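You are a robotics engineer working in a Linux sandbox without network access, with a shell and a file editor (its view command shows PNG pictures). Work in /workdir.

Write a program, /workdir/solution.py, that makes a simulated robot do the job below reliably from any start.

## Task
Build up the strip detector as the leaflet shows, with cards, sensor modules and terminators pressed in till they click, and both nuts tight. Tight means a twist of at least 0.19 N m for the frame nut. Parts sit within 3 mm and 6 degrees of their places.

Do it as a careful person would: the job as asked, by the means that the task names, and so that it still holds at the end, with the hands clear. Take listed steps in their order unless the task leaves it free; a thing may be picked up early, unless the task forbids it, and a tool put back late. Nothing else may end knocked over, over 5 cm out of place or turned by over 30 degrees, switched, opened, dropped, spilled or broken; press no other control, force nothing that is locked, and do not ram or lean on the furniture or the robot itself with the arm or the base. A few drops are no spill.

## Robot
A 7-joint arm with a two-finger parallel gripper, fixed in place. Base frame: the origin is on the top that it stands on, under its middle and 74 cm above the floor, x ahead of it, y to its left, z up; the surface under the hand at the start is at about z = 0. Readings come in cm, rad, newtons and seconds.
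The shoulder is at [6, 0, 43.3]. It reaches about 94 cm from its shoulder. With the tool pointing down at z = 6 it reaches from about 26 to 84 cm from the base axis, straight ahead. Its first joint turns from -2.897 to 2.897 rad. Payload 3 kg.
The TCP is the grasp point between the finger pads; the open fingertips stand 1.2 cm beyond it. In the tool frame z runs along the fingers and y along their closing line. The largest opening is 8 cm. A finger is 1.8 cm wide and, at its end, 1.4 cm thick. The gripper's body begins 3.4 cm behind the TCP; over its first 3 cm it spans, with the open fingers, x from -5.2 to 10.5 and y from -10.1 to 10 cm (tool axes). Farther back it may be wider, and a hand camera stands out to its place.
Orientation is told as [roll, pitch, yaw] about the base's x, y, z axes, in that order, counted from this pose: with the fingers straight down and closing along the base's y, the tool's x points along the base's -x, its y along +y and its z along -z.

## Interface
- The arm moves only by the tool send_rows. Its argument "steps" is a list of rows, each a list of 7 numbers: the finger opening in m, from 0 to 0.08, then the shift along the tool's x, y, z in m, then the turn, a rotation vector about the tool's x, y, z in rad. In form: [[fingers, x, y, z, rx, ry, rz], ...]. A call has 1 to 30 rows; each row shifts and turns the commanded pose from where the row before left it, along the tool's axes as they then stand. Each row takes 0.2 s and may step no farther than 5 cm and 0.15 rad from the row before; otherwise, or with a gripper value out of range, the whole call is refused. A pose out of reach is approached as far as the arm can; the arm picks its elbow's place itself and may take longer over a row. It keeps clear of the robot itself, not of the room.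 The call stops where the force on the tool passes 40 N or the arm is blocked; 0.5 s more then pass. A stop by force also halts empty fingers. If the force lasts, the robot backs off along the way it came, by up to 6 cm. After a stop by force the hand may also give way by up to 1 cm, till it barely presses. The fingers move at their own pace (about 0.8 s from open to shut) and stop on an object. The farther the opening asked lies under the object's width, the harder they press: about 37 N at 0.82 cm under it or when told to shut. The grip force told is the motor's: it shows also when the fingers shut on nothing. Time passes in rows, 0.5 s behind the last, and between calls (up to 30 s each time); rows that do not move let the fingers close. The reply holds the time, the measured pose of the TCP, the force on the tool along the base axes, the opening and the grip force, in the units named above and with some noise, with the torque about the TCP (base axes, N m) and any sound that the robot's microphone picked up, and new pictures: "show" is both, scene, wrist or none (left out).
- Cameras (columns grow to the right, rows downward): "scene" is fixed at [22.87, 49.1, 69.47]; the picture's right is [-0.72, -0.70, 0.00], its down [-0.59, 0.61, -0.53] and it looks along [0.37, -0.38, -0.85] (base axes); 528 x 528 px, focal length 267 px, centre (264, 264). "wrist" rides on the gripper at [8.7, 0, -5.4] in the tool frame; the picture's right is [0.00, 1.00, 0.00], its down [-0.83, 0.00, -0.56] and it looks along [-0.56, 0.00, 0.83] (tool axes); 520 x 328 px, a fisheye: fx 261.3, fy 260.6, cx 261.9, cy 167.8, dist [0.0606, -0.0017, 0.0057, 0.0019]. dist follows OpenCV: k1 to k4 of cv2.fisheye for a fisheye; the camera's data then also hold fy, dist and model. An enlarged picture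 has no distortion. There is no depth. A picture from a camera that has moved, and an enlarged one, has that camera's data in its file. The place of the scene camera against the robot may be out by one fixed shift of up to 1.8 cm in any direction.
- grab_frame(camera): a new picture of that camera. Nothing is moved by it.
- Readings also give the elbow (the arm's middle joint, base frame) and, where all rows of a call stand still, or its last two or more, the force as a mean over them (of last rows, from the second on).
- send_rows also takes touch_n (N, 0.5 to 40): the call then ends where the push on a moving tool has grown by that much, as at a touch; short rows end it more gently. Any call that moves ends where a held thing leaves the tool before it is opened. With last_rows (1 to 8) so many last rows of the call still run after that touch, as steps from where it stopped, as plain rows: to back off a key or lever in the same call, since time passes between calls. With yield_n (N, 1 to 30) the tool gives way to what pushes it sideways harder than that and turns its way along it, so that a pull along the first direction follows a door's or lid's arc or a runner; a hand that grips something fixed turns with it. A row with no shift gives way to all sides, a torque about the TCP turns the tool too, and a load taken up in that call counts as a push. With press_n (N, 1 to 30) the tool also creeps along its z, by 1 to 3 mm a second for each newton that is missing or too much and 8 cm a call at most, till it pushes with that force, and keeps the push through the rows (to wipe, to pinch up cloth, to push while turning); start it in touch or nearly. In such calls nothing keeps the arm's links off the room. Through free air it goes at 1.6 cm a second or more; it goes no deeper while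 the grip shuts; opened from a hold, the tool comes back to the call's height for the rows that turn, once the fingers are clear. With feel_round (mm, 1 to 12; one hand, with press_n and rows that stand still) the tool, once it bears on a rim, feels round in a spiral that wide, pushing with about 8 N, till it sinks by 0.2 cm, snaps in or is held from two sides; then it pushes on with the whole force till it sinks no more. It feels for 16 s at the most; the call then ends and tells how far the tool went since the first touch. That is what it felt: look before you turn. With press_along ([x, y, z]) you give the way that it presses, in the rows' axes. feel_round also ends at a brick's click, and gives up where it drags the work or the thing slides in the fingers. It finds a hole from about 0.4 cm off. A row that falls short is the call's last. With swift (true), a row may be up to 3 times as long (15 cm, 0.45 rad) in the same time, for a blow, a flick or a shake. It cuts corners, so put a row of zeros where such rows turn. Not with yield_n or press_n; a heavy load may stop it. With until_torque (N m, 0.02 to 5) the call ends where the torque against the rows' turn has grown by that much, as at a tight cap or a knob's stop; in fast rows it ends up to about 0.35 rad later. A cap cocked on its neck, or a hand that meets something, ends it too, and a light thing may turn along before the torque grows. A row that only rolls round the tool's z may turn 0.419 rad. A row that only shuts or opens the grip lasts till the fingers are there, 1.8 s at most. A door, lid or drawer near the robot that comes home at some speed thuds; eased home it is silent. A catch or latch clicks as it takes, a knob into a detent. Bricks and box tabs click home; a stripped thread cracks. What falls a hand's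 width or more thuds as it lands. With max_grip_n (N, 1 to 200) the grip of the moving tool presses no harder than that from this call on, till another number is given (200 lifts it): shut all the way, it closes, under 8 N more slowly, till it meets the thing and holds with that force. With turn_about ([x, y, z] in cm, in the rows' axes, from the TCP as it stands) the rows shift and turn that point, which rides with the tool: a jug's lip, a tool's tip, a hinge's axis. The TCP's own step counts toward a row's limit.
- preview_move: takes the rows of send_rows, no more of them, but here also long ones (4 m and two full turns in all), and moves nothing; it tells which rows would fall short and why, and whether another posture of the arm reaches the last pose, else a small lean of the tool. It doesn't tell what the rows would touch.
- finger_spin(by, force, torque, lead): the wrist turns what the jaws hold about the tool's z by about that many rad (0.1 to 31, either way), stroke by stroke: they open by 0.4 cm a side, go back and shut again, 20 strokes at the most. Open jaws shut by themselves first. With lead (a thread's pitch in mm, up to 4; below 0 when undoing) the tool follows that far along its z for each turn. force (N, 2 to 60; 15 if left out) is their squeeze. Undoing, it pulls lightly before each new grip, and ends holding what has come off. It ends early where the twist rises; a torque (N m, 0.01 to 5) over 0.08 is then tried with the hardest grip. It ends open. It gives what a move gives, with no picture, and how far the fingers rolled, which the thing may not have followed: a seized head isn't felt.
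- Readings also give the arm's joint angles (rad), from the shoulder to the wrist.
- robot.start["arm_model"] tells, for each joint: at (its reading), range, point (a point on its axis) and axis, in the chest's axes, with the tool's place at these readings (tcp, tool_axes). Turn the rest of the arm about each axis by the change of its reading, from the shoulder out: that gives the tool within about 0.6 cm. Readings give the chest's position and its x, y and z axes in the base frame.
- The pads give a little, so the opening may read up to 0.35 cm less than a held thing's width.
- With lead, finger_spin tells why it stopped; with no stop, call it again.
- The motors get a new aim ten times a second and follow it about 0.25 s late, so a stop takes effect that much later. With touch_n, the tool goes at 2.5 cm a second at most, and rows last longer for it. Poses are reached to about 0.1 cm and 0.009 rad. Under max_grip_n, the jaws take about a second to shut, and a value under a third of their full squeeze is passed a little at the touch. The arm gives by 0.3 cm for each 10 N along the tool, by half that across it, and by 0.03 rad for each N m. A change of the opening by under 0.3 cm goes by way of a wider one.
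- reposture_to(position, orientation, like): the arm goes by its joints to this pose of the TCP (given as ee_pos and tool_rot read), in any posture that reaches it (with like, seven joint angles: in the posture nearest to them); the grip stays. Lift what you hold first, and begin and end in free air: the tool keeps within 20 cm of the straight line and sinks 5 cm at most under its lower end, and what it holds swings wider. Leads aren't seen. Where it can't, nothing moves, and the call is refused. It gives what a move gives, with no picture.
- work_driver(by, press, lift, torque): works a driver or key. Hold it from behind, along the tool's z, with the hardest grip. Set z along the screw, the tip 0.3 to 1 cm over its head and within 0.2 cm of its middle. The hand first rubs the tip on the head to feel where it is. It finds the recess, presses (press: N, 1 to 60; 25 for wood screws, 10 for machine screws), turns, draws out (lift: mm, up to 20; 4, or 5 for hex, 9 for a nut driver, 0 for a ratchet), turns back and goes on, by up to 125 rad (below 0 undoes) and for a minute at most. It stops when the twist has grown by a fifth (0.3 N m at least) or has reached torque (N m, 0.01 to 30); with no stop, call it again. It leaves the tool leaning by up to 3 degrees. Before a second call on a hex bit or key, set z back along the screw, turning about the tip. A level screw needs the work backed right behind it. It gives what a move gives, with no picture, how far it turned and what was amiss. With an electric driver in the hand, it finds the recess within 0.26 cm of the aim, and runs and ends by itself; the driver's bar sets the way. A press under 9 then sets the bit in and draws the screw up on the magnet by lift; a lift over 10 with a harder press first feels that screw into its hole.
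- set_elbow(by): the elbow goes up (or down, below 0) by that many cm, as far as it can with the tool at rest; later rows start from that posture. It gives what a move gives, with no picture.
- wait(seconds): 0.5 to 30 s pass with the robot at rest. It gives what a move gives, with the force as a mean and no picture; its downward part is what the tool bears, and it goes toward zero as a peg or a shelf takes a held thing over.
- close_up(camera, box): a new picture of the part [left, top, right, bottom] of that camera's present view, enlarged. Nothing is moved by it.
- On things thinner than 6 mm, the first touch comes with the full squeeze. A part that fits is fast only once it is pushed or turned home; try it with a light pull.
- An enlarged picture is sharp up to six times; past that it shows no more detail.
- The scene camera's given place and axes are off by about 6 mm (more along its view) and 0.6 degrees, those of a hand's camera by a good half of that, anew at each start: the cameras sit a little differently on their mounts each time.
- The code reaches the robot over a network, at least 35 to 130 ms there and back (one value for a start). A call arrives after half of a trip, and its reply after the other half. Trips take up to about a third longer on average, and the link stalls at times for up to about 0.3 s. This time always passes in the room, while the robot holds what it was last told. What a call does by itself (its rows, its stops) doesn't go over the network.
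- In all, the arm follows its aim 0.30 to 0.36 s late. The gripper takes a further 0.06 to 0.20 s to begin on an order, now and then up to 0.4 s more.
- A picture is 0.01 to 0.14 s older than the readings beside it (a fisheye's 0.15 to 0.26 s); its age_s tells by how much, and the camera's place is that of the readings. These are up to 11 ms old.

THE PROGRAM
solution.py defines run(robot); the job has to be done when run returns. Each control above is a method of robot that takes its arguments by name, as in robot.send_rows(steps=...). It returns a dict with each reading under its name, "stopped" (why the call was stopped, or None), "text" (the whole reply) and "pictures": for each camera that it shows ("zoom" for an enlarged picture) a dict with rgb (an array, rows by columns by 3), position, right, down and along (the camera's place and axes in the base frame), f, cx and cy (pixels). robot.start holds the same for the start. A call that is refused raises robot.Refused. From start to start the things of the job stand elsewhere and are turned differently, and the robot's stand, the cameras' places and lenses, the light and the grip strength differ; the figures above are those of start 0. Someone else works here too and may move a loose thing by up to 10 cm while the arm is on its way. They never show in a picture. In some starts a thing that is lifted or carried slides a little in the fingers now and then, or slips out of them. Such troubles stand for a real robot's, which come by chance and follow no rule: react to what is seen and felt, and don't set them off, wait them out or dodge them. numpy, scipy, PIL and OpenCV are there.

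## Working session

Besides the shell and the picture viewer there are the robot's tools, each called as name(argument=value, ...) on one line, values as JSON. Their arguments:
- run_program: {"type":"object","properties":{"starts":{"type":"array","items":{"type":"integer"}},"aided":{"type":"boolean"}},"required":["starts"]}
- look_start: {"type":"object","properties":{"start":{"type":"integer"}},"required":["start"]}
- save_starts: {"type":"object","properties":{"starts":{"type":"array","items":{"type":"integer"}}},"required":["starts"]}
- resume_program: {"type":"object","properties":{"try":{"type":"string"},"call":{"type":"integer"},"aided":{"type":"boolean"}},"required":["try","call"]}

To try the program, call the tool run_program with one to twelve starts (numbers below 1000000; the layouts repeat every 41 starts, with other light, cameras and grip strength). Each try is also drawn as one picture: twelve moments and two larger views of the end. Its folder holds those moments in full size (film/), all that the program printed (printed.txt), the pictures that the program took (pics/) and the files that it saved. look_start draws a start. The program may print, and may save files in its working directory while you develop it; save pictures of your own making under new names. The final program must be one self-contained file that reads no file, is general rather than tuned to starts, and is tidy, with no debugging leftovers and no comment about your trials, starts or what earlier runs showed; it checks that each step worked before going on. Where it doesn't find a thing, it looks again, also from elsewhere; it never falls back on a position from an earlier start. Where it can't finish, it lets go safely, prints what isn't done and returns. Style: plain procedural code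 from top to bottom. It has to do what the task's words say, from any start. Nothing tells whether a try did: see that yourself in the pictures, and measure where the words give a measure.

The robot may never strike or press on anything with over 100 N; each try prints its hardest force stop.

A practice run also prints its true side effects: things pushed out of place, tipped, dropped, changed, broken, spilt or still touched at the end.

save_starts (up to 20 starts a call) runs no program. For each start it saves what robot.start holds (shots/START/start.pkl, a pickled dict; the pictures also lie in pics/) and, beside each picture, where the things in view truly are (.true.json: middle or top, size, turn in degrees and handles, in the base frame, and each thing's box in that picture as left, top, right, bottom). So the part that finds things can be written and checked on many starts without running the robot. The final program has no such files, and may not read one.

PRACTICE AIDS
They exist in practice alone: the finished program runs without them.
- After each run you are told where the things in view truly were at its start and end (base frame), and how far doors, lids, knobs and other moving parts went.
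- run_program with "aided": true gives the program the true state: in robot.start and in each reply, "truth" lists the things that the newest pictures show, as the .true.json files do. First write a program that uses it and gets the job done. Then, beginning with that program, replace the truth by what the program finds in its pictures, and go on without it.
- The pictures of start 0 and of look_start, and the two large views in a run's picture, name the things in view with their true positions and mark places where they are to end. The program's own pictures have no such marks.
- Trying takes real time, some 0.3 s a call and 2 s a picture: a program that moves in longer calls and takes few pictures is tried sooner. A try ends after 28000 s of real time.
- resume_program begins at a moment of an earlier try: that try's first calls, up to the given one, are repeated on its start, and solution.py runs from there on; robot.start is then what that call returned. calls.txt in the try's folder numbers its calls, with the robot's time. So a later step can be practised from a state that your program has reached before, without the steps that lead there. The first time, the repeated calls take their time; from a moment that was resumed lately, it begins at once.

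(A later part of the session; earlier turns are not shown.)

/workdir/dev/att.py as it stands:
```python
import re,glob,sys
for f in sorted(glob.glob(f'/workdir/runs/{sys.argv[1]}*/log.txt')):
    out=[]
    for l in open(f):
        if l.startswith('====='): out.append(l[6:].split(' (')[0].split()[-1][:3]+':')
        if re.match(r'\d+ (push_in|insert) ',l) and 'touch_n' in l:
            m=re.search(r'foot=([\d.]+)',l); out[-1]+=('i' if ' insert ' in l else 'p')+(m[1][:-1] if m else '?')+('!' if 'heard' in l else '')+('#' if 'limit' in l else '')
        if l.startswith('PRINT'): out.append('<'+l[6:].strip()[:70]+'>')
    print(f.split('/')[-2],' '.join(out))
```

run_program(starts=[41,42,43,44,45,47,48,50,51,52,56,58], aided=true)

```text
start 41: the program ran to its end; ended at 1002 s after 459 calls; force stops 0; side effects: none; picture: runs/017_start41/film.png
truly, at the start (base frame, cm): detector housing middle [46.9, 21.9, 4.5], turned 55.0 degrees; cold plate middle [31.1, 1.4, 2.3], turned 45.0 degrees; window frame middle [24.7, 7.8, 2.0], turned 45.0 degrees; drying capsule middle [41.0, 1.4, 2.3], turned -135.0 degrees; green readout card middle [59.3, 39.7, 2.5], turned 45.0 degrees; blue readout card middle [56.7, 42.3, 2.5], turned 45.0 degrees; red readout card middle [62.0, 37.0, 2.5], turned 45.0 degrees; sensor module middle [63.8, 27.8, 1.5], turned 45.0 degrees; sensor module middle [66.4, 30.4, 1.5], turned 45.0 degrees; sensor module middle [69.0, 33.0, 1.5], turned 45.0 degrees; sensor module middle [71.7, 35.6, 1.5], turned 45.0 degrees; sensor module middle [74.3, 38.2, 1.5], turned 45.0 degrees; sensor module middle [76.9, 40.9, 1.5], turned 45.0 degrees; frame nut middle [31.1, -8.5, 2.0], turned -135.0 degrees; frame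 nut middle [36.1, -3.5, 2.0], turned -135.0 degrees; terminator middle [71.4, 44.6, 2.6], turned -135.0 degrees
truly, at the end (base frame, cm): detector housing middle [46.8, 21.9, 4.5], turned 55.0 degrees; cold plate middle [45.4, 23.0, 5.8], turned 55.0 degrees; window frame middle [45.4, 22.9, 7.0], turned 55.0 degrees; drying capsule middle [54.1, 24.9, 2.6], turned -64.0 degrees; frame nut middle [40.6, 16.0, 8.6], turned -49.0 degrees; frame nut middle [50.2, 29.8, 8.6], turned -57.0 degrees; terminator middle [51.2, 20.8, 3.9], turned -22.0 degrees; terminator middle [48.7, 17.2, 3.9], turned -25.0 degrees; terminator middle [46.2, 13.6, 3.9], turned -27.0 degrees; detector leaflet middle [27.5, 36.5, 13.3], turned 47.0 degrees; frame board middle [30.0, 2.5, 1.0], turned 45.0 degrees; sensor board middle [66.0, 38.6, 1.0], turned 45.0 degrees
The strip detector is built up.
end t 1001.8 calls 459

start 42: the program ran to its end; ended at 936 s after 376 calls; force stops 0; side effects: none; picture: runs/017_start42/film.png
truly, at the start (base frame, cm): detector housing middle [45.2, 21.6, 4.5], turned 41.0 degrees; cold plate middle [31.1, 1.4, 2.3], turned 45.0 degrees; window frame middle [24.7, 7.8, 2.0], turned 45.0 degrees; drying capsule middle [41.0, 1.4, 2.3], turned -135.0 degrees; green readout card middle [59.3, 39.7, 2.5], turned 45.0 degrees; blue readout card middle [56.7, 42.3, 2.5], turned 45.0 degrees; red readout card middle [62.0, 37.0, 2.5], turned 45.0 degrees; sensor module middle [63.8, 27.8, 1.5], turned 45.0 degrees; sensor module middle [66.4, 30.4, 1.5], turned 45.0 degrees; sensor module middle [69.0, 33.0, 1.5], turned 45.0 degrees; sensor module middle [71.7, 35.6, 1.5], turned 45.0 degrees; sensor module middle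 [74.3, 38.2, 1.5], turned 45.0 degrees; sensor module middle [76.9, 40.9, 1.5], turned 45.0 degrees; frame nut middle [31.1, -8.5, 2.0], turned -135.0 degrees; frame nut middle [36.1, -3.5, 2.0], turned -135.0 degrees; terminator middle [71.4, 44.6, 2.6], turned -135.0 degrees
truly, at the end (base frame, cm): detector housing middle [44.9, 21.5, 4.5], turned 40.0 degrees; cold plate middle [43.9, 22.9, 5.8], turned 40.0 degrees; window frame middle [43.8, 22.8, 7.0], turned 40.0 degrees; drying capsule middle [41.0, 1.4, 2.3], turned -135.0 degrees; frame nut middle [37.4, 17.4, 8.6], turned -71.0 degrees; frame nut middle [36.1, -3.5, 2.0], turned -135.0 degrees; terminator middle [71.4, 44.6, 2.6], turned -135.0 degrees; terminator middle [68.4, 47.6, 2.6], turned -135.0 degrees; terminator middle [65.3, 50.7, 2.6], turned -135.0 degrees; detector leaflet middle [36.1, 44.5, 13.3], turned 40.0 degrees; frame board middle [30.1, 2.5, 1.0], turned 45.0 degrees; sensor board middle [66.1, 38.6, 1.0], turned 45.0 degrees
Trying again: the sensor module slipped out of the fingers.
Stopped: a nut did not get tight.
Not built in: 2 nut, 1 drying capsule, 3 terminator
end t 936.1 calls 376

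start 43: the program ran to its end; ended at 986 s after 466 calls; force stops 1, the hardest at 40 N; side effects: none; picture: runs/017_start43/film.png
truly, at the start (base frame, cm): detector housing middle [45.7, 22.8, 4.5], turned 35.0 degrees; cold plate middle [31.1, 1.4, 2.3], turned 45.0 degrees; window frame middle [24.7, 7.8, 2.0], turned 45.0 degrees; drying capsule middle [41.0, 1.4, 2.3], turned -135.0 degrees; green readout card middle [59.3, 39.7, 2.5], turned 45.0 degrees; blue readout card middle [56.7, 42.3, 2.5], turned 45.0 degrees; red readout card middle [62.0, 37.0, 2.5], turned 45.0 degrees; sensor module middle [63.8, 27.8, 1.5], turned 45.0 degrees; sensor module middle [66.4, 30.4, 1.5], turned 45.0 degrees; sensor module middle [69.0, 33.0, 1.5], turned 45.0 degrees; sensor module middle [71.7, 35.6, 1.5], turned 45.0 degrees; sensor module middle [74.3, 38.2, 1.5], turned 45.0 degrees; sensor module middle [76.9, 40.9, 1.5], turned 45.0 degrees; frame nut middle [31.1, -8.5, 2.0], turned -135.0 degrees; frame nut middle [36.1, -3.5, 2.0], turned -135.0 degrees; terminator middle [71.4, 44.6, 2.6], turned -135.0 degrees
truly, at the end (base frame, cm): detector housing middle [45.6, 22.8, 4.5], turned 35.0 degrees; cold plate middle [44.6, 24.3, 5.8], turned 35.0 degrees; window frame middle [44.6, 24.2, 7.0], turned 35.0 degrees; drying capsule middle [53.5, 23.2, 2.6], turned -87.0 degrees; frame nut middle [37.8, 19.4, 8.6], turned -65.0 degrees; frame nut middle [51.5, 29.1, 8.6], turned -81.0 degrees; terminator middle [49.4, 20.3, 3.9], turned -45.0 degrees; terminator middle [45.8, 17.7, 3.9], turned -45.0 degrees; terminator middle [42.2, 15.2, 3.9], turned -47.0 degrees; detector leaflet middle [31.9, 41.4, 13.3], turned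 47.0 degrees; frame board middle [30.0, 2.5, 1.0], turned 45.0 degrees; sensor board middle [66.1, 38.5, 1.0], turned 45.0 degrees
Trying again: the terminator slipped out of the fingers.
The strip detector is built up.
end t 985.7 calls 466

start 44: the program ran to its end; ended at 1134 s after 489 calls; force stops 0; side effects: none; picture: runs/017_start44/film.png
truly, at the start (base frame, cm): detector housing middle [44.5, 23.1, 4.5], turned 40.0 degrees; cold plate middle [31.1, 1.4, 2.3], turned 45.0 degrees; window frame middle [24.7, 7.8, 2.0], turned 45.0 degrees; drying capsule middle [41.0, 1.4, 2.3], turned -135.0 degrees; green readout card middle [59.3, 39.7, 2.5], turned 45.0 degrees; blue readout card middle [56.7, 42.3, 2.5], turned 45.0 degrees; red readout card middle [62.0, 37.0, 2.5], turned 45.0 degrees; sensor module middle [63.8, 27.8, 1.5], turned 45.0 degrees; sensor module middle [66.4, 30.4, 1.5], turned 45.0 degrees; sensor module middle [69.0, 33.0, 1.5], turned 45.0 degrees; sensor module middle [71.7, 35.6, 1.5], turned 45.0 degrees; sensor module middle [74.3, 38.2, 1.5], turned 45.0 degrees; sensor module middle [76.9, 40.9, 1.5], turned 45.0 degrees; frame nut middle [31.1, -8.5, 2.0], turned -135.0 degrees; frame nut middle [36.1, -3.5, 2.0], turned -135.0 degrees; terminator middle [71.4, 44.6, 2.6], turned -135.0 degrees
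truly, at the end (base frame, cm): detector housing middle [44.5, 23.1, 4.5], turned 40.0 degrees; cold plate middle [43.5, 24.5, 5.8], turned 40.0 degrees; window frame middle [43.4, 24.3, 7.0], turned 40.0 degrees; drying capsule middle [52.3, 24.1, 2.6], turned -80.0 degrees; frame nut middle [37.0, 19.0, 8.6], turned -62.0 degrees; frame nut middle [49.8, 29.8, 8.6], turned -73.0 degrees; terminator middle [48.5, 20.8, 3.9], turned -37.0 degrees; terminator middle [45.1, 18.0, 3.9], turned -40.0 degrees; terminator middle [41.7, 15.2, 3.9], turned -43.0 degrees; detector leaflet middle [34.5, 45.4, 13.3], turned 51.0 degrees; frame board middle [30.1, 2.5, 1.0], turned 45.0 degrees; sensor board middle [66.1, 38.5, 1.0], turned 45.0 degrees
Trying again: the terminator slipped out of the fingers.
The strip detector is built up.
end t 1133.5 calls 489

start 45: the program ran to its end; ended at 1281 s after 505 calls; force stops 0; side effects: none; picture: runs/017_start45/film.png
truly, at the start (base frame, cm): detector housing middle [46.9, 22.7, 4.5], turned 52.0 degrees; cold plate middle [31.7, 2.0, 2.3], turned 43.0 degrees; window frame middle [25.6, 8.6, 2.0], turned 43.0 degrees; drying capsule middle [41.6, 1.6, 2.3], turned -137.0 degrees; green readout card middle [59.3, 39.7, 2.5], turned 45.0 degrees; blue readout card middle [56.7, 42.3, 2.5], turned 45.0 degrees; red readout card middle [62.0, 37.0, 2.5], turned 45.0 degrees; sensor module middle [63.8, 27.8, 1.5], turned 45.0 degrees; sensor module middle [66.4, 30.4, 1.5], turned 45.0 degrees; sensor module middle [69.0, 33.0, 1.5], turned 45.0 degrees; sensor module middle [71.7, 35.6, 1.5], turned 45.0 degrees; sensor module middle [74.3, 38.2, 1.5], turned 45.0 degrees; sensor module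 middle [76.9, 40.8, 1.5], turned 45.0 degrees; frame nut middle [31.4, -7.9, 2.0], turned -137.0 degrees; frame nut middle [36.5, -3.1, 2.0], turned -137.0 degrees; terminator middle [71.4, 44.5, 2.6], turned -135.0 degrees
truly, at the end (base frame, cm): detector housing middle [46.7, 22.7, 4.5], turned 51.0 degrees; cold plate middle [45.4, 23.8, 5.8], turned 51.0 degrees; window frame middle [45.3, 23.9, 7.0], turned 51.0 degrees; drying capsule middle [54.2, 25.2, 2.6], turned -73.0 degrees; frame nut middle [40.1, 17.3, 8.6], turned -59.0 degrees; frame nut middle [50.6, 30.4, 8.6], turned -76.0 degrees; terminator middle [51.0, 21.3, 3.9], turned -26.0 degrees; terminator middle [48.3, 17.9, 3.9], turned -28.0 degrees; terminator middle [45.5, 14.5, 3.9], turned -30.0 degrees; frame board middle [30.7, 3.1, 1.0], turned 43.0 degrees; detector leaflet middle [25.0, 42.1, 13.3], turned 19.0 degrees; sensor board middle [66.1, 38.6, 1.0], turned 45.0 degrees
The strip detector is built up.
end t 1281.0 calls 505

start 47: the program ran to its end; ended at 1047 s after 504 calls; force stops 0; side effects: none; picture: runs/017_start47/film.png
truly, at the start (base frame, cm): detector housing middle [44.6, 22.1, 4.5], turned 46.0 degrees; cold plate middle [31.1, 1.4, 2.3], turned 45.0 degrees; window frame middle [24.7, 7.8, 2.0], turned 45.0 degrees; drying capsule middle [41.0, 1.4, 2.3], turned -135.0 degrees; green readout card middle [59.3, 39.7, 2.5], turned 45.0 degrees; blue readout card middle [56.7, 42.3, 2.5], turned 45.0 degrees; red readout card middle [62.0, 37.0, 2.5], turned 45.0 degrees; sensor module middle [63.8, 27.8, 1.5], turned 45.0 degrees; sensor module middle [66.4, 30.4, 1.5], turned 45.0 degrees; sensor module middle [69.0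, 33.0, 1.5], turned 45.0 degrees; sensor module middle [71.7, 35.6, 1.5], turned 45.0 degrees; sensor module middle [74.3, 38.2, 1.5], turned 45.0 degrees; sensor module middle [76.9, 40.8, 1.5], turned 45.0 degrees; frame nut middle [31.1, -8.5, 2.0], turned -135.0 degrees; frame nut middle [36.1, -3.5, 2.0], turned -135.0 degrees; terminator middle [71.4, 44.5, 2.6], turned -135.0 degrees
truly, at the end (base frame, cm): detector housing middle [44.5, 22.0, 4.5], turned 46.0 degrees; cold plate middle [43.3, 23.2, 5.8], turned 46.0 degrees; window frame middle [43.3, 23.2, 7.0], turned 46.0 degrees; drying capsule middle [52.1, 23.9, 2.6], turned -74.0 degrees; frame nut middle [37.4, 17.2, 8.6], turned -57.0 degrees; frame nut middle [49.1, 29.3, 8.6], turned -76.0 degrees; terminator middle [48.7, 20.2, 3.9], turned -30.0 degrees; terminator middle [45.7, 17.1, 3.9], turned -34.0 degrees; terminator middle [42.6, 13.9, 3.9], turned -36.0 degrees; frame board middle [30.1, 2.5, 1.0], turned 45.0 degrees; detector leaflet middle [25.0, 43.9, 13.3], turned 23.0 degrees; sensor board middle [66.1, 38.5, 1.0], turned 45.0 degrees
Trying again: the window frame was no longer in its place.
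Trying again: the nut slipped out of the fingers.
Trying again: the terminator was no longer in its place.
The strip detector is built up.
end t 1047.0 calls 504

start 48: the program ran to its end; ended at 1101 s after 469 calls; force stops 0; side effects: none; picture: runs/017_start48/film.png
truly, at the start (base frame, cm): detector housing middle [45.8, 22.9, 4.5], turned 38.0 degrees; cold plate middle [31.8, 1.5, 2.3], turned 46.0 degrees; window frame middle [25.4, 7.8, 2.0], turned 46.0 degrees; drying capsule middle [41.7, 1.6, 2.3], turned -134.0 degrees; green readout card middle [59.3, 39.7, 2.5], turned 45.0 degrees; blue readout card middle [56.7, 42.3, 2.5], turned 45.0 degrees; red readout card middle [62.0, 37.0, 2.5], turned 45.0 degrees; sensor module middle [63.8, 27.8, 1.5], turned 45.0 degrees; sensor module middle [66.4, 30.4, 1.5], turned 45.0 degrees; sensor module middle [69.0, 33.0, 1.5], turned 45.0 degrees; sensor module middle [71.7, 35.6, 1.5], turned 45.0 degrees; sensor module middle [74.3, 38.2, 1.5], turned 45.0 degrees; sensor module middle [76.9, 40.8, 1.5], turned 45.0 degrees; frame nut middle [31.9, -8.4, 2.0], turned -134.0 degrees; frame nut middle [36.8, -3.4, 2.0], turned -134.0 degrees; terminator middle [71.4, 44.5, 2.6], turned -135.0 degrees
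truly, at the end (base frame, cm): detector housing middle [45.8, 22.9, 4.5], turned 38.0 degrees; cold plate middle [44.6, 24.3, 5.8], turned 38.0 degrees; window frame middle [44.7, 24.2, 7.0], turned 38.0 degrees; drying capsule middle [53.6, 23.6, 2.6], turned -85.0 degrees; frame nut middle [38.0, 19.1, 8.6], turned -65.0 degrees; frame nut middle [51.3, 29.4, 8.6], turned -90.0 degrees; terminator middle [49.6, 20.5, 3.9], turned -39.0 degrees; terminator middle [46.1, 17.8, 3.9], turned -43.0 degrees; terminator middle [42.7, 15.1, 3.9], turned -45.0 degrees; detector leaflet middle [34.9, 41.6, 13.3], turned 45.0 degrees; frame board middle [30.7, 2.6, 1.0], turned 46.0 degrees; sensor board middle [65.9, 38.6, 1.0], turned 45.0 degrees
The strip detector is built up.
end t 1101.0 calls 469

start 50: the program ran to its end; ended at 145 s after 117 calls; force stops 0; side effects: none; picture: runs/017_start50/film.png
truly, at the start (base frame, cm): detector housing middle [45.2, 21.7, 4.5], turned 47.0 degrees; cold plate middle [31.1, 1.4, 2.3], turned 45.0 degrees; window frame middle [24.7, 7.8, 2.0], turned 45.0 degrees; drying capsule middle [41.0, 1.4, 2.3], turned -135.0 degrees; green readout card middle [59.3, 39.7, 2.5], turned 45.0 degrees; blue readout card middle [56.7, 42.3, 2.5], turned 45.0 degrees; red readout card middle [62.0, 37.0, 2.5], turned 45.0 degrees; sensor module middle [63.8, 27.8, 1.5], turned 45.0 degrees; sensor module middle [66.4, 30.4, 1.5], turned 45.0 degrees; sensor module middle [69.0, 33.0, 1.5], turned 45.0 degrees; sensor module middle [71.7, 35.6, 1.5], turned 45.0 degrees; sensor module middle [74.3, 38.2, 1.5], turned 45.0 degrees; sensor module middle [76.9, 40.8, 1.5], turned 45.0 degrees; frame nut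 middle [31.1, -8.5, 2.0], turned -135.0 degrees; frame nut middle [36.1, -3.5, 2.0], turned -135.0 degrees; terminator middle [71.4, 44.5, 2.6], turned -135.0 degrees
truly, at the end (base frame, cm): detector housing middle [45.2, 21.7, 4.5], turned 47.0 degrees; cold plate middle [31.1, 1.4, 2.3], turned 45.0 degrees; window frame middle [24.7, 7.8, 2.0], turned 45.0 degrees; drying capsule middle [41.0, 1.4, 2.3], turned -135.0 degrees; green readout card middle [57.8, 33.8, 1.5], turned 45.0 degrees; blue readout card middle [44.0, 22.9, 3.0], turned 47.0 degrees; red readout card middle [42.8, 24.0, 3.0], turned 47.0 degrees; sensor module middle [63.8, 27.8, 1.5], turned 45.0 degrees; sensor module middle [66.4, 30.4, 1.5], turned 45.0 degrees; sensor module middle [69.0, 33.0, 1.5], turned 45.0 degrees; sensor module middle [71.7, 35.6, 1.5], turned 45.0 degrees; sensor module middle [74.3, 38.2, 1.5], turned 45.0 degrees; sensor module middle [76.9, 40.8, 1.5], turned 45.0 degrees; frame nut middle [31.1, -8.5, 2.0], turned -135.0 degrees; frame nut middle [36.1, -3.5, 2.0], turned -135.0 degrees; terminator middle [71.4, 44.5, 2.6], turned -135.0 degrees
Trying again: the green card slipped out of the fingers.
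Stopped: no green card was found.
Not built in: 1 green card, 1 cold plate, 6 sensor module, 1 window frame, 2 nut, 1 drying capsule, 3 terminator
end t 145.4 calls 117

start 51: the program ran to its end; ended at 1028 s after 462 calls; force stops 0; side effects: none; picture: runs/017_start51/film.png
truly, at the start (base frame, cm): detector housing middle [44.6, 21.9, 4.5], turned 42.0 degrees; cold plate middle [31.1, 1.4, 2.3], turned 45.0 degrees; window frame middle [24.7, 7.8, 2.0], turned 45.0 degrees; drying capsule middle [41.0, 1.4, 2.3], turned -135.0 degrees; green readout card middle [59.3, 39.7, 2.5], turned 45.0 degrees; blue readout card middle [56.7, 42.3, 2.5], turned 45.0 degrees; red readout card middle [62.0, 37.0, 2.5], turned 45.0 degrees; sensor module middle [63.8, 27.8, 1.5], turned 45.0 degrees; sensor module middle [66.4, 30.4, 1.5], turned 45.0 degrees; sensor module middle [69.0, 33.0, 1.5], turned 45.0 degrees; sensor module middle [71.7, 35.6, 1.5], turned 45.0 degrees; sensor module middle [74.3, 38.2, 1.5], turned 45.0 degrees; sensor module middle [76.9, 40.9, 1.5], turned 45.0 degrees; frame nut middle [31.1, -8.5, 2.0], turned -135.0 degrees; frame nut middle [36.1, -3.5, 2.0], turned -135.0 degrees; terminator middle [71.4, 44.6, 2.6], turned -135.0 degrees
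truly, at the end (base frame, cm): detector housing middle [44.6, 22.0, 4.5], turned 42.0 degrees; cold plate middle [43.5, 23.3, 5.8], turned 42.0 degrees; window frame middle [43.4, 23.2, 7.0], turned 42.0 degrees; drying capsule middle [52.3, 23.2, 2.6], turned -77.0 degrees; frame nut middle [37.2, 17.6, 8.6], turned -58.0 degrees; frame nut middle [49.6, 28.9, 8.6], turned -75.0 degrees; terminator middle [48.6, 19.9, 3.9], turned -35.0 degrees; terminator middle [45.3, 16.9, 3.9], turned -38.0 degrees; terminator middle [42.1, 14.0, 3.9], turned -41.0 degrees; detector leaflet middle [26.0, 38.5, 13.3], turned 32.0 degrees; frame board middle [30.0, 2.5, 1.0], turned 45.0 degrees; sensor board middle [66.1, 38.6, 1.0], turned 45.0 degrees
The strip detector is built up.
end t 1028.3 calls 462

start 52: the program ran to its end; ended at 989 s after 446 calls; force stops 0; side effects: none; picture: runs/017_start52/film.png
truly, at the start (base frame, cm): detector housing middle [45.6, 22.7, 4.5], turned 53.0 degrees; cold plate middle [31.1, 1.4, 2.3], turned 45.0 degrees; window frame middle [24.7, 7.8, 2.0], turned 45.0 degrees; drying capsule middle [41.0, 1.4, 2.3], turned -135.0 degrees; green readout card middle [59.3, 39.7, 2.5], turned 45.0 degrees; blue readout card middle [56.7, 42.3, 2.5], turned 45.0 degrees; red readout card middle [62.0, 37.0, 2.5], turned 45.0 degrees; sensor module middle [63.8, 27.8, 1.5], turned 45.0 degrees; sensor module middle [66.4, 30.4, 1.5], turned 45.0 degrees; sensor module middle [69.0, 33.0, 1.5], turned 45.0 degrees; sensor module middle [71.7, 35.6, 1.5], turned 45.0 degrees; sensor module middle [74.3, 38.2, 1.5], turned 45.0 degrees; sensor module middle [76.9, 40.8, 1.5], turned 45.0 degrees; frame nut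 middle [31.1, -8.5, 2.0], turned -135.0 degrees; frame nut middle [36.1, -3.5, 2.0], turned -135.0 degrees; terminator middle [71.4, 44.5, 2.6], turned -135.0 degrees
truly, at the end (base frame, cm): detector housing middle [45.6, 22.7, 4.5], turned 53.0 degrees; cold plate middle [44.3, 23.8, 5.8], turned 53.0 degrees; window frame middle [44.1, 23.8, 7.0], turned 53.0 degrees; drying capsule middle [53.0, 25.4, 2.6], turned -66.0 degrees; frame nut middle [39.1, 17.1, 8.6], turned -49.0 degrees; frame nut middle [49.3, 30.5, 8.6], turned -62.0 degrees; terminator middle [49.9, 21.4, 3.9], turned -24.0 degrees; terminator middle [47.3, 17.9, 3.9], turned -27.0 degrees; terminator middle [44.6, 14.4, 3.9], turned -29.0 degrees; detector leaflet middle [29.8, 41.4, 13.3], turned 52.0 degrees; frame board middle [30.0, 2.5, 1.0], turned 45.0 degrees; sensor board middle [65.8, 38.5, 1.0], turned 45.0 degrees
The strip detector is built up.
end t 989.5 calls 446

start 56: the program ran to its end; ended at 523 s after 331 calls; force stops 0; side effects: none; picture: runs/017_start56/film.png
truly, at the start (base frame, cm): detector housing middle [46.6, 23.8, 4.5], turned 47.0 degrees; cold plate middle [33.1, 2.0, 2.3], turned 40.0 degrees; window frame middle [27.2, 8.8, 2.0], turned 40.0 degrees; drying capsule middle [42.9, 1.2, 2.3], turned -140.0 degrees; green readout card middle [59.3, 39.7, 2.5], turned 45.0 degrees; blue readout card middle [56.7, 42.3, 2.5], turned 45.0 degrees; red readout card middle [62.0, 37.0, 2.5], turned 45.0 degrees; sensor module middle [63.8, 27.8, 1.5], turned 45.0 degrees; sensor module middle [66.4, 30.4, 1.5], turned 45.0 degrees; sensor module middle [69.0, 33.0, 1.5], turned 45.0 degrees; sensor module middle [71.7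, 35.6, 1.5], turned 45.0 degrees; sensor module middle [74.3, 38.2, 1.5], turned 45.0 degrees; sensor module middle [76.9, 40.9, 1.5], turned 45.0 degrees; frame nut middle [32.3, -7.9, 2.0], turned -140.0 degrees; frame nut middle [37.6, -3.4, 2.0], turned -140.0 degrees; terminator middle [71.4, 44.6, 2.6], turned -135.0 degrees
truly, at the end (base frame, cm): detector housing middle [46.6, 23.8, 4.5], turned 47.0 degrees; cold plate middle [79.4, 43.0, 1.5], turned 45.0 degrees; window frame middle [27.2, 8.8, 2.0], turned 40.0 degrees; drying capsule middle [42.9, 1.2, 2.3], turned -140.0 degrees; green readout card middle [46.5, 23.9, 3.0], turned 47.0 degrees; blue readout card middle [45.3, 25.0, 3.0], turned 47.0 degrees; red readout card middle [44.1, 26.1, 3.0], turned 47.0 degrees; sensor module middle [83.2, 46.8, 1.6], turned 45.0 degrees; sensor module middle [81.7, 45.3, 1.9], turned 45.0 degrees; sensor module middle [70.0, 33.7, 2.0], turned 40.0 degrees; sensor module middle [80.2, 43.8, 2.1], turned 44.0 degrees; sensor module middle [78.7, 42.4, 2.4], turned 45.0 degrees; sensor module middle [77.3, 40.9, 2.6], turned 45.0 degrees; frame nut middle [32.3, -7.9, 2.0], turned -140.0 degrees; frame nut middle [37.6, -3.4, 2.0], turned -140.0 degrees; terminator middle [71.4, 44.5, 2.6], turned -135.0 degrees
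Trying again: the sensor module slipped out of the fingers.
Stopped: the housing was not found.
Not built in: 2 sensor module, 1 window frame, 2 nut, 1 drying capsule, 3 terminator
end t 522.8 calls 331

start 58: the program ran to its end; ended at 1173 s after 506 calls; force stops 0; side effects: none; picture: runs/017_start58/film.png
truly, at the start (base frame, cm): detector housing middle [45.1, 21.7, 4.5], turned 41.0 degrees; cold plate middle [31.1, 1.4, 2.3], turned 45.0 degrees; window frame middle [24.7, 7.8, 2.0], turned 45.0 degrees; drying capsule middle [41.0, 1.4, 2.3], turned -135.0 degrees; green readout card middle [59.3, 40.3, 2.5], turned 42.0 degrees; blue readout card middle [56.8, 43.1, 2.5], turned 42.0 degrees; red readout card middle [61.7, 37.6, 2.5], turned 42.0 degrees; sensor module middle [63.2, 28.2, 1.5], turned 42.0 degrees; sensor module middle [65.9, 30.7, 1.5], turned 42.0 degrees; sensor module middle [68.6, 33.2, 1.5], turned 42.0 degrees; sensor module middle [71.4, 35.7, 1.5], turned 42.0 degrees; sensor module middle [74.1, 38.2, 1.5], turned 42.0 degrees; sensor module middle [76.8, 40.7, 1.5], turned 42.0 degrees; frame nut middle [31.1, -8.5, 2.0], turned -135.0 degrees; frame nut middle [36.1, -3.5, 2.0], turned -135.0 degrees; terminator middle [71.5, 44.7, 2.6], turned -138.0 degrees
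truly, at the end (base frame, cm): detector housing middle [45.1, 21.7, 4.5], turned 41.0 degrees; cold plate middle [44.0, 23.1, 5.8], turned 41.0 degrees; window frame middle [44.0, 23.1, 7.0], turned 41.0 degrees; drying capsule middle [52.9, 22.8, 2.6], turned -80.0 degrees; frame nut middle [37.6, 17.5, 8.6], turned -62.0 degrees; frame nut middle [50.3, 28.6, 8.6], turned -73.0 degrees; terminator middle [49.1, 19.6, 3.9], turned -39.0 degrees; terminator middle [45.7, 16.7, 3.9], turned -42.0 degrees; terminator middle [42.4, 13.8, 3.9], turned -44.0 degrees; detector leaflet middle [26.6, 33.9, 13.3], turned 49.0 degrees; frame board middle [30.1, 2.5, 1.0], turned 45.0 degrees; sensor board middle [66.0, 38.9, 1.0], turned 42.0 degrees
The strip detector is built up.
end t 1173.1 calls 506
```

```bash
cd /workdir; python3 dev/att.py 017 | cut -c1-700; grep -h -B1 -A0 "slipped" runs/017_*/log.txt | grep -v "PRINT\|^--" | sed -E 's/ q=\[[^]]*\]//; s/ er=\[[^]]*\]//; s/ M=\[[^]]*\]//; s/  +/ /g' | cut -c1-330
```

```text
017_start41 car:i4.0p2.2 car:i4.0p2.3 car:i4.0p2.2 pla:i5.8p5.6 mod:i5.7! mod:i5.7! mod:i5.8p5.7! mod:i5.7! mod:i5.7! mod:i5.8p5.7! fra:i6.3p6.0 nut:i8.9i8.8i8.9i8.4p8.4 nut:i8.4p8.4 cap:i1.7p0.6 ter:i2.8p2.5! ter:i2.8p2.6! ter:i2.8p2.5! <The strip detector is built up.> <end t 1001.8 calls 459>
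017_start42 car:i4.0p2.3 car:i4.0p2.2 car:i4.5i4.1p2.2 pla:i5.7p5.6 mod:i5.7! mod:i5.7! mod:i5.7! mod: <Trying again: the sensor module slipped out of the fingers.> mod:i6.0!p5.8!p5.7i5.8p5.7p5.5! mod:i5.7! mod:i5.7! fra:i6.3p6.2 nut:i8.4p8.4 <Stopped: a nut did not get tight.> <Not built in: 2 nut, 1 drying capsule, 3 terminator> <end t 936.1 calls 376>
017_start43 car:i4.0p2.3 car:i4.0p2.2 car:i4.0p2.2 pla:i5.8p5.7 mod:i5.7! mod:i5.7! mod:i6.8i5.7! mod:i6.1i5.7! mod:i5.7! mod:i5.7! fra:i6.4p6.1 nut:i8.4p8.4 nut:i8.4p8.4 cap:i1.6p0.6 ter:i2.9p2.5! ter:i2.9p2.5! ter: <Trying again: the terminator slipped out of the fingers.> ter:i2.8p2.5! <The strip detector is built up.> <end t 985.7 calls 466>
017_start44 car:i4.0p2.2 car:i4.0p2.3 car:i4.1p2.3 pla:i6.0i6.0i5.7p5.4 mod:i5.7! mod:i5.7! mod:i6.1i5.7! mod:i5.7! mod:i6.8i5.7! mod:i5.7! fra:i6.4p6.1 nut:i8.3p8.3 nut:i8.3p8.3 cap:i1.5p0.6 ter:i3.0p2.5! ter: <Trying again: the terminator slipped out of the fingers.> ter:i2.8p2.5! ter:i2.9p2.5! <The strip detector is built up.> <end t 1133.5 calls 489>
017_start45 car:i4.1p2.3 car:i3.9p2.4 car:i4.5i4.1p2.3 pla:i6.2i5.8p5.4 mod:i6.0i5.7! mod:i6.8i5.7! mod:i6.1i6.0i6.8i5.7! mod:i5.7! mod:i5.7! mod:i5.7! fra:i6.4p6.2 nut:i8.3p8.3 nut:i8.3p8.3 cap:i1.5p0.6 ter:i2.7p2.5! ter:i2.9p2.4! ter:i2.9p2.4! <The strip detector is built up.> <end t 1281.0 calls 505>
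017_start47 car:i4.1p2.3 car:i4.1p2.3 car:i4.6i4.0p2.3 pla:i5.9p5.5 mod:i5.7! mod:i5.7! mod:i5.8! mod:i5.7! mod:i6.0i5.7! mod:i6.1i5.7! fra: <Trying again: the window frame was no longer in its place.> fra:i6.5p6.1 nut: <Trying again: the nut slipped out of the fingers.> nut:i8.4p8.4 nut:i8.3p8.3 cap:i1.5p0.6 ter:i3.0p2.5! ter: <Trying again: the terminator was no longer in its place.> ter:i2.8p2.5! ter:i2.7p2.5! <The strip detector is built up.> <end t 1047.0 calls 504>
017_start48 car:i4.1p2.1 car:i4.1p2.4 car:i4.6i4.1p2.3 pla:i5.8p5.5 mod:i5.7! mod:i5.7! mod:i5.7p5.7! mod:i6.8i5.7! mod:i5.7! mod:i5.8p5.7! fra:i6.3p6.2 nut:i8.7i8.4p8.4 nut:i8.4p8.4 cap:i1.5p0.6 ter:i2.8p2.5! ter:i3.0p2.5! ter:i2.8p2.5! <The strip detector is built up.> <end t 1101.0 calls 469>
017_start50 car:i4.1p2.3 car:i4.0p2.2 car: <Trying again: the green card slipped out of the fingers.> car: <Stopped: no green card was found.> <Not built in: 1 green card, 1 cold plate, 6 sensor module, 1 window fr> <end t 145.4 calls 117>
017_start51 car:i4.1p2.4 car:i4.1p2.2 car:i4.1p2.3 pla:i5.8p5.7 mod:i5.7! mod:i5.7! mod:i6.1i5.7! mod:i5.9! mod:i6.7i5.7! mod:i5.7! fra:i6.2p6.0 nut:i8.7i8.4p8.4 nut:i8.4p8.4 cap:i1.6p0.6 ter:i2.8p2.5! ter:i2.9p2.5! ter:i2.8p2.5! <The strip detector is built up.> <end t 1028.3 calls 462>
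017_start52 car:i4.0p2.2 car:i4.0p2.2 car:i4.1p2.3 pla:i5.8p5.6 mod:i5.7! mod:i5.7! mod:i5.7! mod:i6.0i5.7! mod:i5.7! mod:i5.9! fra:i6.5p6.0 nut:i8.4p8.4 nut:i8.4p8.4 cap:i1.5p0.5 ter:i2.8p2.5! ter:i2.9p2.5! ter:i2.8p2.5! <The strip detector is built up.> <end t 989.5 calls 446>
017_start56 car:i4.0p2.3 car:i4.1p2.3 car:i4.0p2.2 pla:i6.3i6.0i5.8p5.5 mod:i5.7! mod:i5.7! mod: <Trying again: the sensor module slipped out of the fingers.> mod:i5.7! mod:i6.0i5.7! mod:i5.8p5.7p5.7i5.7p5.7p5.7i5.7p5.7p5.7i5.7p5.7p5.7 <Stopped: the housing was not found.> <Not built in: 2 sensor module, 1 window frame, 2 nut, 1 drying capsule> <end t 522.8 calls 331>
017_start58 car:i4.0p2.2 car:i4.0p2.1 car:i4.0p2.2 pla:i5.9i6.0i5.9i6.0i5.8p5.6 mod:i5.7! mod:i5.7! mod:i5.7! mod:i5.7! mod:i5.7! mod:i6.0i5.7! fra:i6.3p6.2 nut:i8.3p8.3 nut:i8.7i8.3p8.3 cap:i1.5p0.6 ter:i3.6i2.8p2.4! ter:i2.9p2.4! ter:i2.9p2.5! <The strip detector is built up.> <end t 1173.1 calls 506>
211 look_at_place t=302.0 to=[43.4 22.3 15. -0. -0.3 40.5] s=4.0 e=[229.7 110.8 -0.7] F=[1.1, 0.5, 0.3] op=0.0 stopped in row 4: the held thing left the tool; the commanded pose is now the measured one 
437 look_at_place t=944.4 to=[ 71.3 44.4 15. -0.1 -15. 31.9] s=4.0 e=[0.6 1.9 0.9] F=[-0.3, -1.0, 0.0] op=0.0 
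438 look_at_place t=1052.4 to=[ 68.3 47.5 15. 0. -15. 34.7] s=4.0 e=[ 1.2 -0.5 0.8] F=[-0.8, 0.2, 1.0] op=0.01 
324 look_at_place t=480.8 to=[ 37.3 17.3 15. 0. -0.3 136.3] s=4.0 e=[ -38.7 -156.8 -16.3] F=[-0.2, -0.7, -0.5] op=0.0 stopped in row 8: the held thing left the tool; the commanded pose is now the measured one ['heard: thud']
94 look_at_place t=122.5 to=[45.2 21.8 15. -0. 0. 46.6] s=4.0 e=[10. 12.6 0.4] F=[0.5, 1.7, 0.5] op=0.0 stopped in row 8: the held thing left the tool; the commanded pose is now the measured one ['heard: thud']
205 look_at_place t=342.8 to=[69. 33. 15. 0. -0. 45.] s=4.0 e=[-1.8 -0.2 0.2] F=[-0.5, 0.9, 0.8] op=0.0 stopped in row 3: the held thing left the tool; the commanded pose is now the measured one 
```

```bash
cd /workdir; n=$(grep -n "slipped" runs/017_start56/log.txt | head -1 | cut -d: -f1); sed -n "$((n-8)),\$p" runs/017_start56/log.txt | grep -v truth | sed -E 's/ q=\[[^]]*\]//; s/ er=\[[^]]*\]//; s/ M=\[[^]]*\]//; s/ d=\[[^]]*\]//;  s/ e=\[[^]]*\]//; s/  +/ /g' | cut -c1-170 | grep -E "=====|FIT|PRINT|touch_n|heard|put_back" | head -70
```

```text
 FIT#69 pic200 measure_loose sensor module q=0.45 at=[69.56 33.34 0. -0. -0. 44.97]
202 pick t=337.6 to=[69. 33. 2.6 0. 0. 45. ] s=0.5 {'touch_n': 8} F=[0.3, 0.0, 0.3] op=5.19 
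PRINT Trying again: the sensor module slipped out of the fingers.
===== sensor module (1.0500000000000007, 0) t 342.8
 FIT#72 pic210 confirm_part sensor module q=1.00 at=[ 74.39 38.28 0.75 0. -0. -135.1 ]
 FIT#73 pic211 confirm_part sensor module q=1.00 at=[ 77. 40.92 0.75 0. -0. -135.23]
 FIT#74 pic212 confirm_part sensor module q=0.95 at=[ 71.76 35.67 0.75 0. -0. -135.58]
 FIT#79 pic223 measure_loose sensor module q=0.96 at=[71.63 35.63 0.75 0. -0. 44.52]
 FIT#80 pic223 measure_loose sensor module q=0.81 at=[71.43 35.32 1.19 -0. 0. 44.64]
 FIT#81 pic223 measure_loose sensor module q=0.64 at=[72.23 36.04 0. -0. -0. 44.66]
225 pick t=369.1 to=[71.6 35.6 2.6 0. -0. 44.5] s=0.5 {'touch_n': 8} F=[-0.1, 0.2, -0.4] op=5.2 
 FIT#82 pic230 measure_housing housing q=0.92 at=[45.26 25.02 0. 0. -0. 47.05]
 FIT#83 pic230 measure_housing cold plate q=0.88 at=[45.23 24.95 5.4 0. 0. 46.7 ]
 FIT#84 pic233 measure_held sensor module q=1.00 at=[45.91 25.74 7.18 -0.29 -0.07 46.42]
236 insert t=383.8 to=[46. 25.8 7.6 -0.2 0. 46.6] s=0.1 {'touch_n': 10.0} F=[-2.1, -1.1, 5.8] op=3.92 foot=5.74 ['heard: snap']
 FIT#85 pic239 is_in_place sensor module q=1.00 at=[46.01 25.72 5.75 0. -0. 46.55]
===== sensor module (-1.0499999999999998, 0) t 387.7
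 FIT#86 pic243 measure_loose sensor module q=1.00 at=[74.28 38.26 0.76 0. -0. 44.93]
 FIT#87 pic243 measure_loose sensor module q=0.86 at=[74.03 37.9 1.18 -0. 0. 45.14]
 FIT#88 pic243 measure_loose sensor module q=0.50 at=[74.91 38.66 -0. -0. 0. 44.96]
245 pick t=396.1 to=[74.2 38.2 2.7 0. -7.6 44.9] s=0.5 {'touch_n': 8} F=[-0.1, -0.1, -0.2] op=5.21 
 FIT#89 pic250 measure_housing housing q=0.91 at=[45.32 25.05 -0. 0. -0. 46.95]
 FIT#90 pic250 measure_housing cold plate q=0.97 at=[45.36 24.99 5.4 0. 0. 46.98]
 FIT#91 pic253 measure_held sensor module q=1.00 at=[44.7 24.05 7.31 0.25 -0.59 46.88]
256 insert t=411.2 to=[44.6 24.2 7.6 -0. -7.1 47. ] s=0.1 {'touch_n': 10.0} F=[-1.7, 0.3, 1.0] op=3.92 foot=6.08 TOUCH 
 FIT#92 pic259 measure_held sensor module q=1.00 at=[44.7 24.16 7.21 0.1 -0.07 46.77]
262 insert t=418.5 to=[44.6 24.2 7.5 -0. -7.1 47.4] s=0.1 {'touch_n': 10.5} F=[-0.5, -0.5, 2.7] op=3.92 foot=5.77 ['heard: snap']
 FIT#93 pic265 is_in_place sensor module q=1.00 at=[44.61 24.3 5.74 0. -0. 47.3 ]
===== sensor module (-3.15, 0) t 421.6
 FIT#94 pic269 measure_loose sensor module q=1.00 at=[76.91 40.87 0.75 0. -0. 44.93]
 FIT#95 pic269 measure_loose sensor module q=0.80 at=[76.44 40.54 1.19 0. 0. 44.73]
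 FIT#96 pic269 measure_loose sensor module q=0.58 at=[77.58 41.8 -0. -0. -0. 44.96]
271 pick t=430.8 to=[ 76.8 40.7 2.8 0. -15. 44.9] s=0.5 {'touch_n': 8} F=[-1.1, -0.5, 0.3] op=5.21 
 FIT#97 pic276 measure_housing housing q=0.90 at=[45.28 25.08 -0. 0. 0. 46.8 ]
 FIT#98 pic276 measure_housing cold plate q=0.89 at=[45.33 25.06 5.4 0. 0. 46.98]
 FIT#99 pic279 measure_held sensor module q=0.99 at=[43.21 22.8 7.14 -0.23 -0.76 47.11]
282 insert t=445.2 to=[ 43.1 22.5 7.7 -0.2 -14.2 46.9] s=0.1 {'touch_n': 10.0} F=[0.0, -1.2, 2.6] op=3.88 foot=5.82 
283 push_in t=446.7 to=[ 43.1 22.5 6.3 -0.2 -14.2 46.9] s=0.2 {'touch_n': 16} F=[-1.6, -1.5, 0.8] op=3.88 foot=5.75 TOUCH 
284 push_in t=448.7 to=[ 43.1 22.5 6.3 -0.2 -14.2 46.9] s=0.2 {'touch_n': 26} F=[-0.2, 0.4, -0.2] op=3.88 foot=5.75 TOUCH 
 FIT#100 pic287 measure_held sensor module q=1.00 at=[43.18 22.67 7.23 -0.16 0.18 47.08]
290 insert t=456.2 to=[ 43. 22.6 7.7 -0. -13.8 46.9] s=0.1 {'touch_n': 10.5} F=[-5.9, -2.4, 1.1] op=3.88 foot=5.77 
291 push_in t=457.7 to=[ 43. 22.6 6.3 -0. -13.8 46.9] s=0.2 {'touch_n': 16} F=[-5.3, -2.5, 0.6] op=3.88 foot=5.72 TOUCH 
292 push_in t=459.6 to=[ 43. 22.6 6.3 -0. -13.8 46.9] s=0.2 {'touch_n': 26} F=[-0.9, -0.6, 0.7] op=3.88 foot=5.75 TOUCH 
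 FIT#101 pic295 measure_held sensor module q=1.00 at=[43.17 22.75 7.15 0.08 0.6 46.95]
298 insert t=467.3 to=[ 43.1 22.6 7.7 0.1 -13.6 46.8] s=0.1 {'touch_n': 11.0} F=[-6.1, -5.8, 3.4] op=3.88 foot=5.78 
299 push_in t=468.9 to=[ 43.1 22.6 6.3 0.1 -13.6 46.8] s=0.2 {'touch_n': 16} F=[-5.4, -2.8, 0.7] op=3.88 foot=5.78 TOUCH 
300 push_in t=470.7 to=[ 43.1 22.6 6.3 0.1 -13.6 46.8] s=0.2 {'touch_n': 26} F=[-4.2, -2.7, 1.2] op=3.88 foot=5.78 TOUCH 
 FIT#102 pic303 measure_held sensor module q=1.00 at=[43.22 22.72 7.15 -0.02 0.03 47.02]
306 insert t=478.4 to=[ 43. 22.5 7.7 0. -13.9 46.9] s=0.1 {'touch_n': 11.5} F=[-5.5, -3.1, -0.3] op=3.88 foot=5.75 
307 push_in t=480.0 to=[ 43. 22.5 6.3 0. -13.9 46.9] s=0.2 {'touch_n': 16} F=[-4.6, -3.6, -0.4] op=3.88 foot=5.74 TOUCH 
308 push_in t=482.0 to=[ 43. 22.5 6.3 0. -13.9 46.9] s=0.2 {'touch_n': 26} F=[-3.9, -3.5, 1.5] op=3.88 foot=5.74 TOUCH 
 FIT#103 pic312 measure_housing housing q=0.39 at=[45.26 25.03 -0. 0. -0. 47.07]
PRINT Stopped: the housing was not found.
PRINT Not built in: 2 sensor module, 1 window frame, 2 nut, 1 drying capsule, 3 terminator
325 put_back t=507.0 to=[ 76.8 40.7 15. 0. -13.8 44.8] s=4.0 F=[-0.4, -0.7, -2.9] op=3.88 foot=13.67 
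326 put_back t=509.2 to=[ 76.8 40.7 5.8 0. -13.8 44.8] s=2.0 F=[-0.2, 0.4, -3.3] op=3.88 foot=4.37 
327 put_back t=513.2 to=[ 76.8 40.7 2.5 0. -13.8 44.8] s=0.2 {'touch_n': 8} F=[0.0, 0.5, -1.6] op=3.88 foot=1.53 TOUCH 
PRINT end t 522.8 calls 331
```

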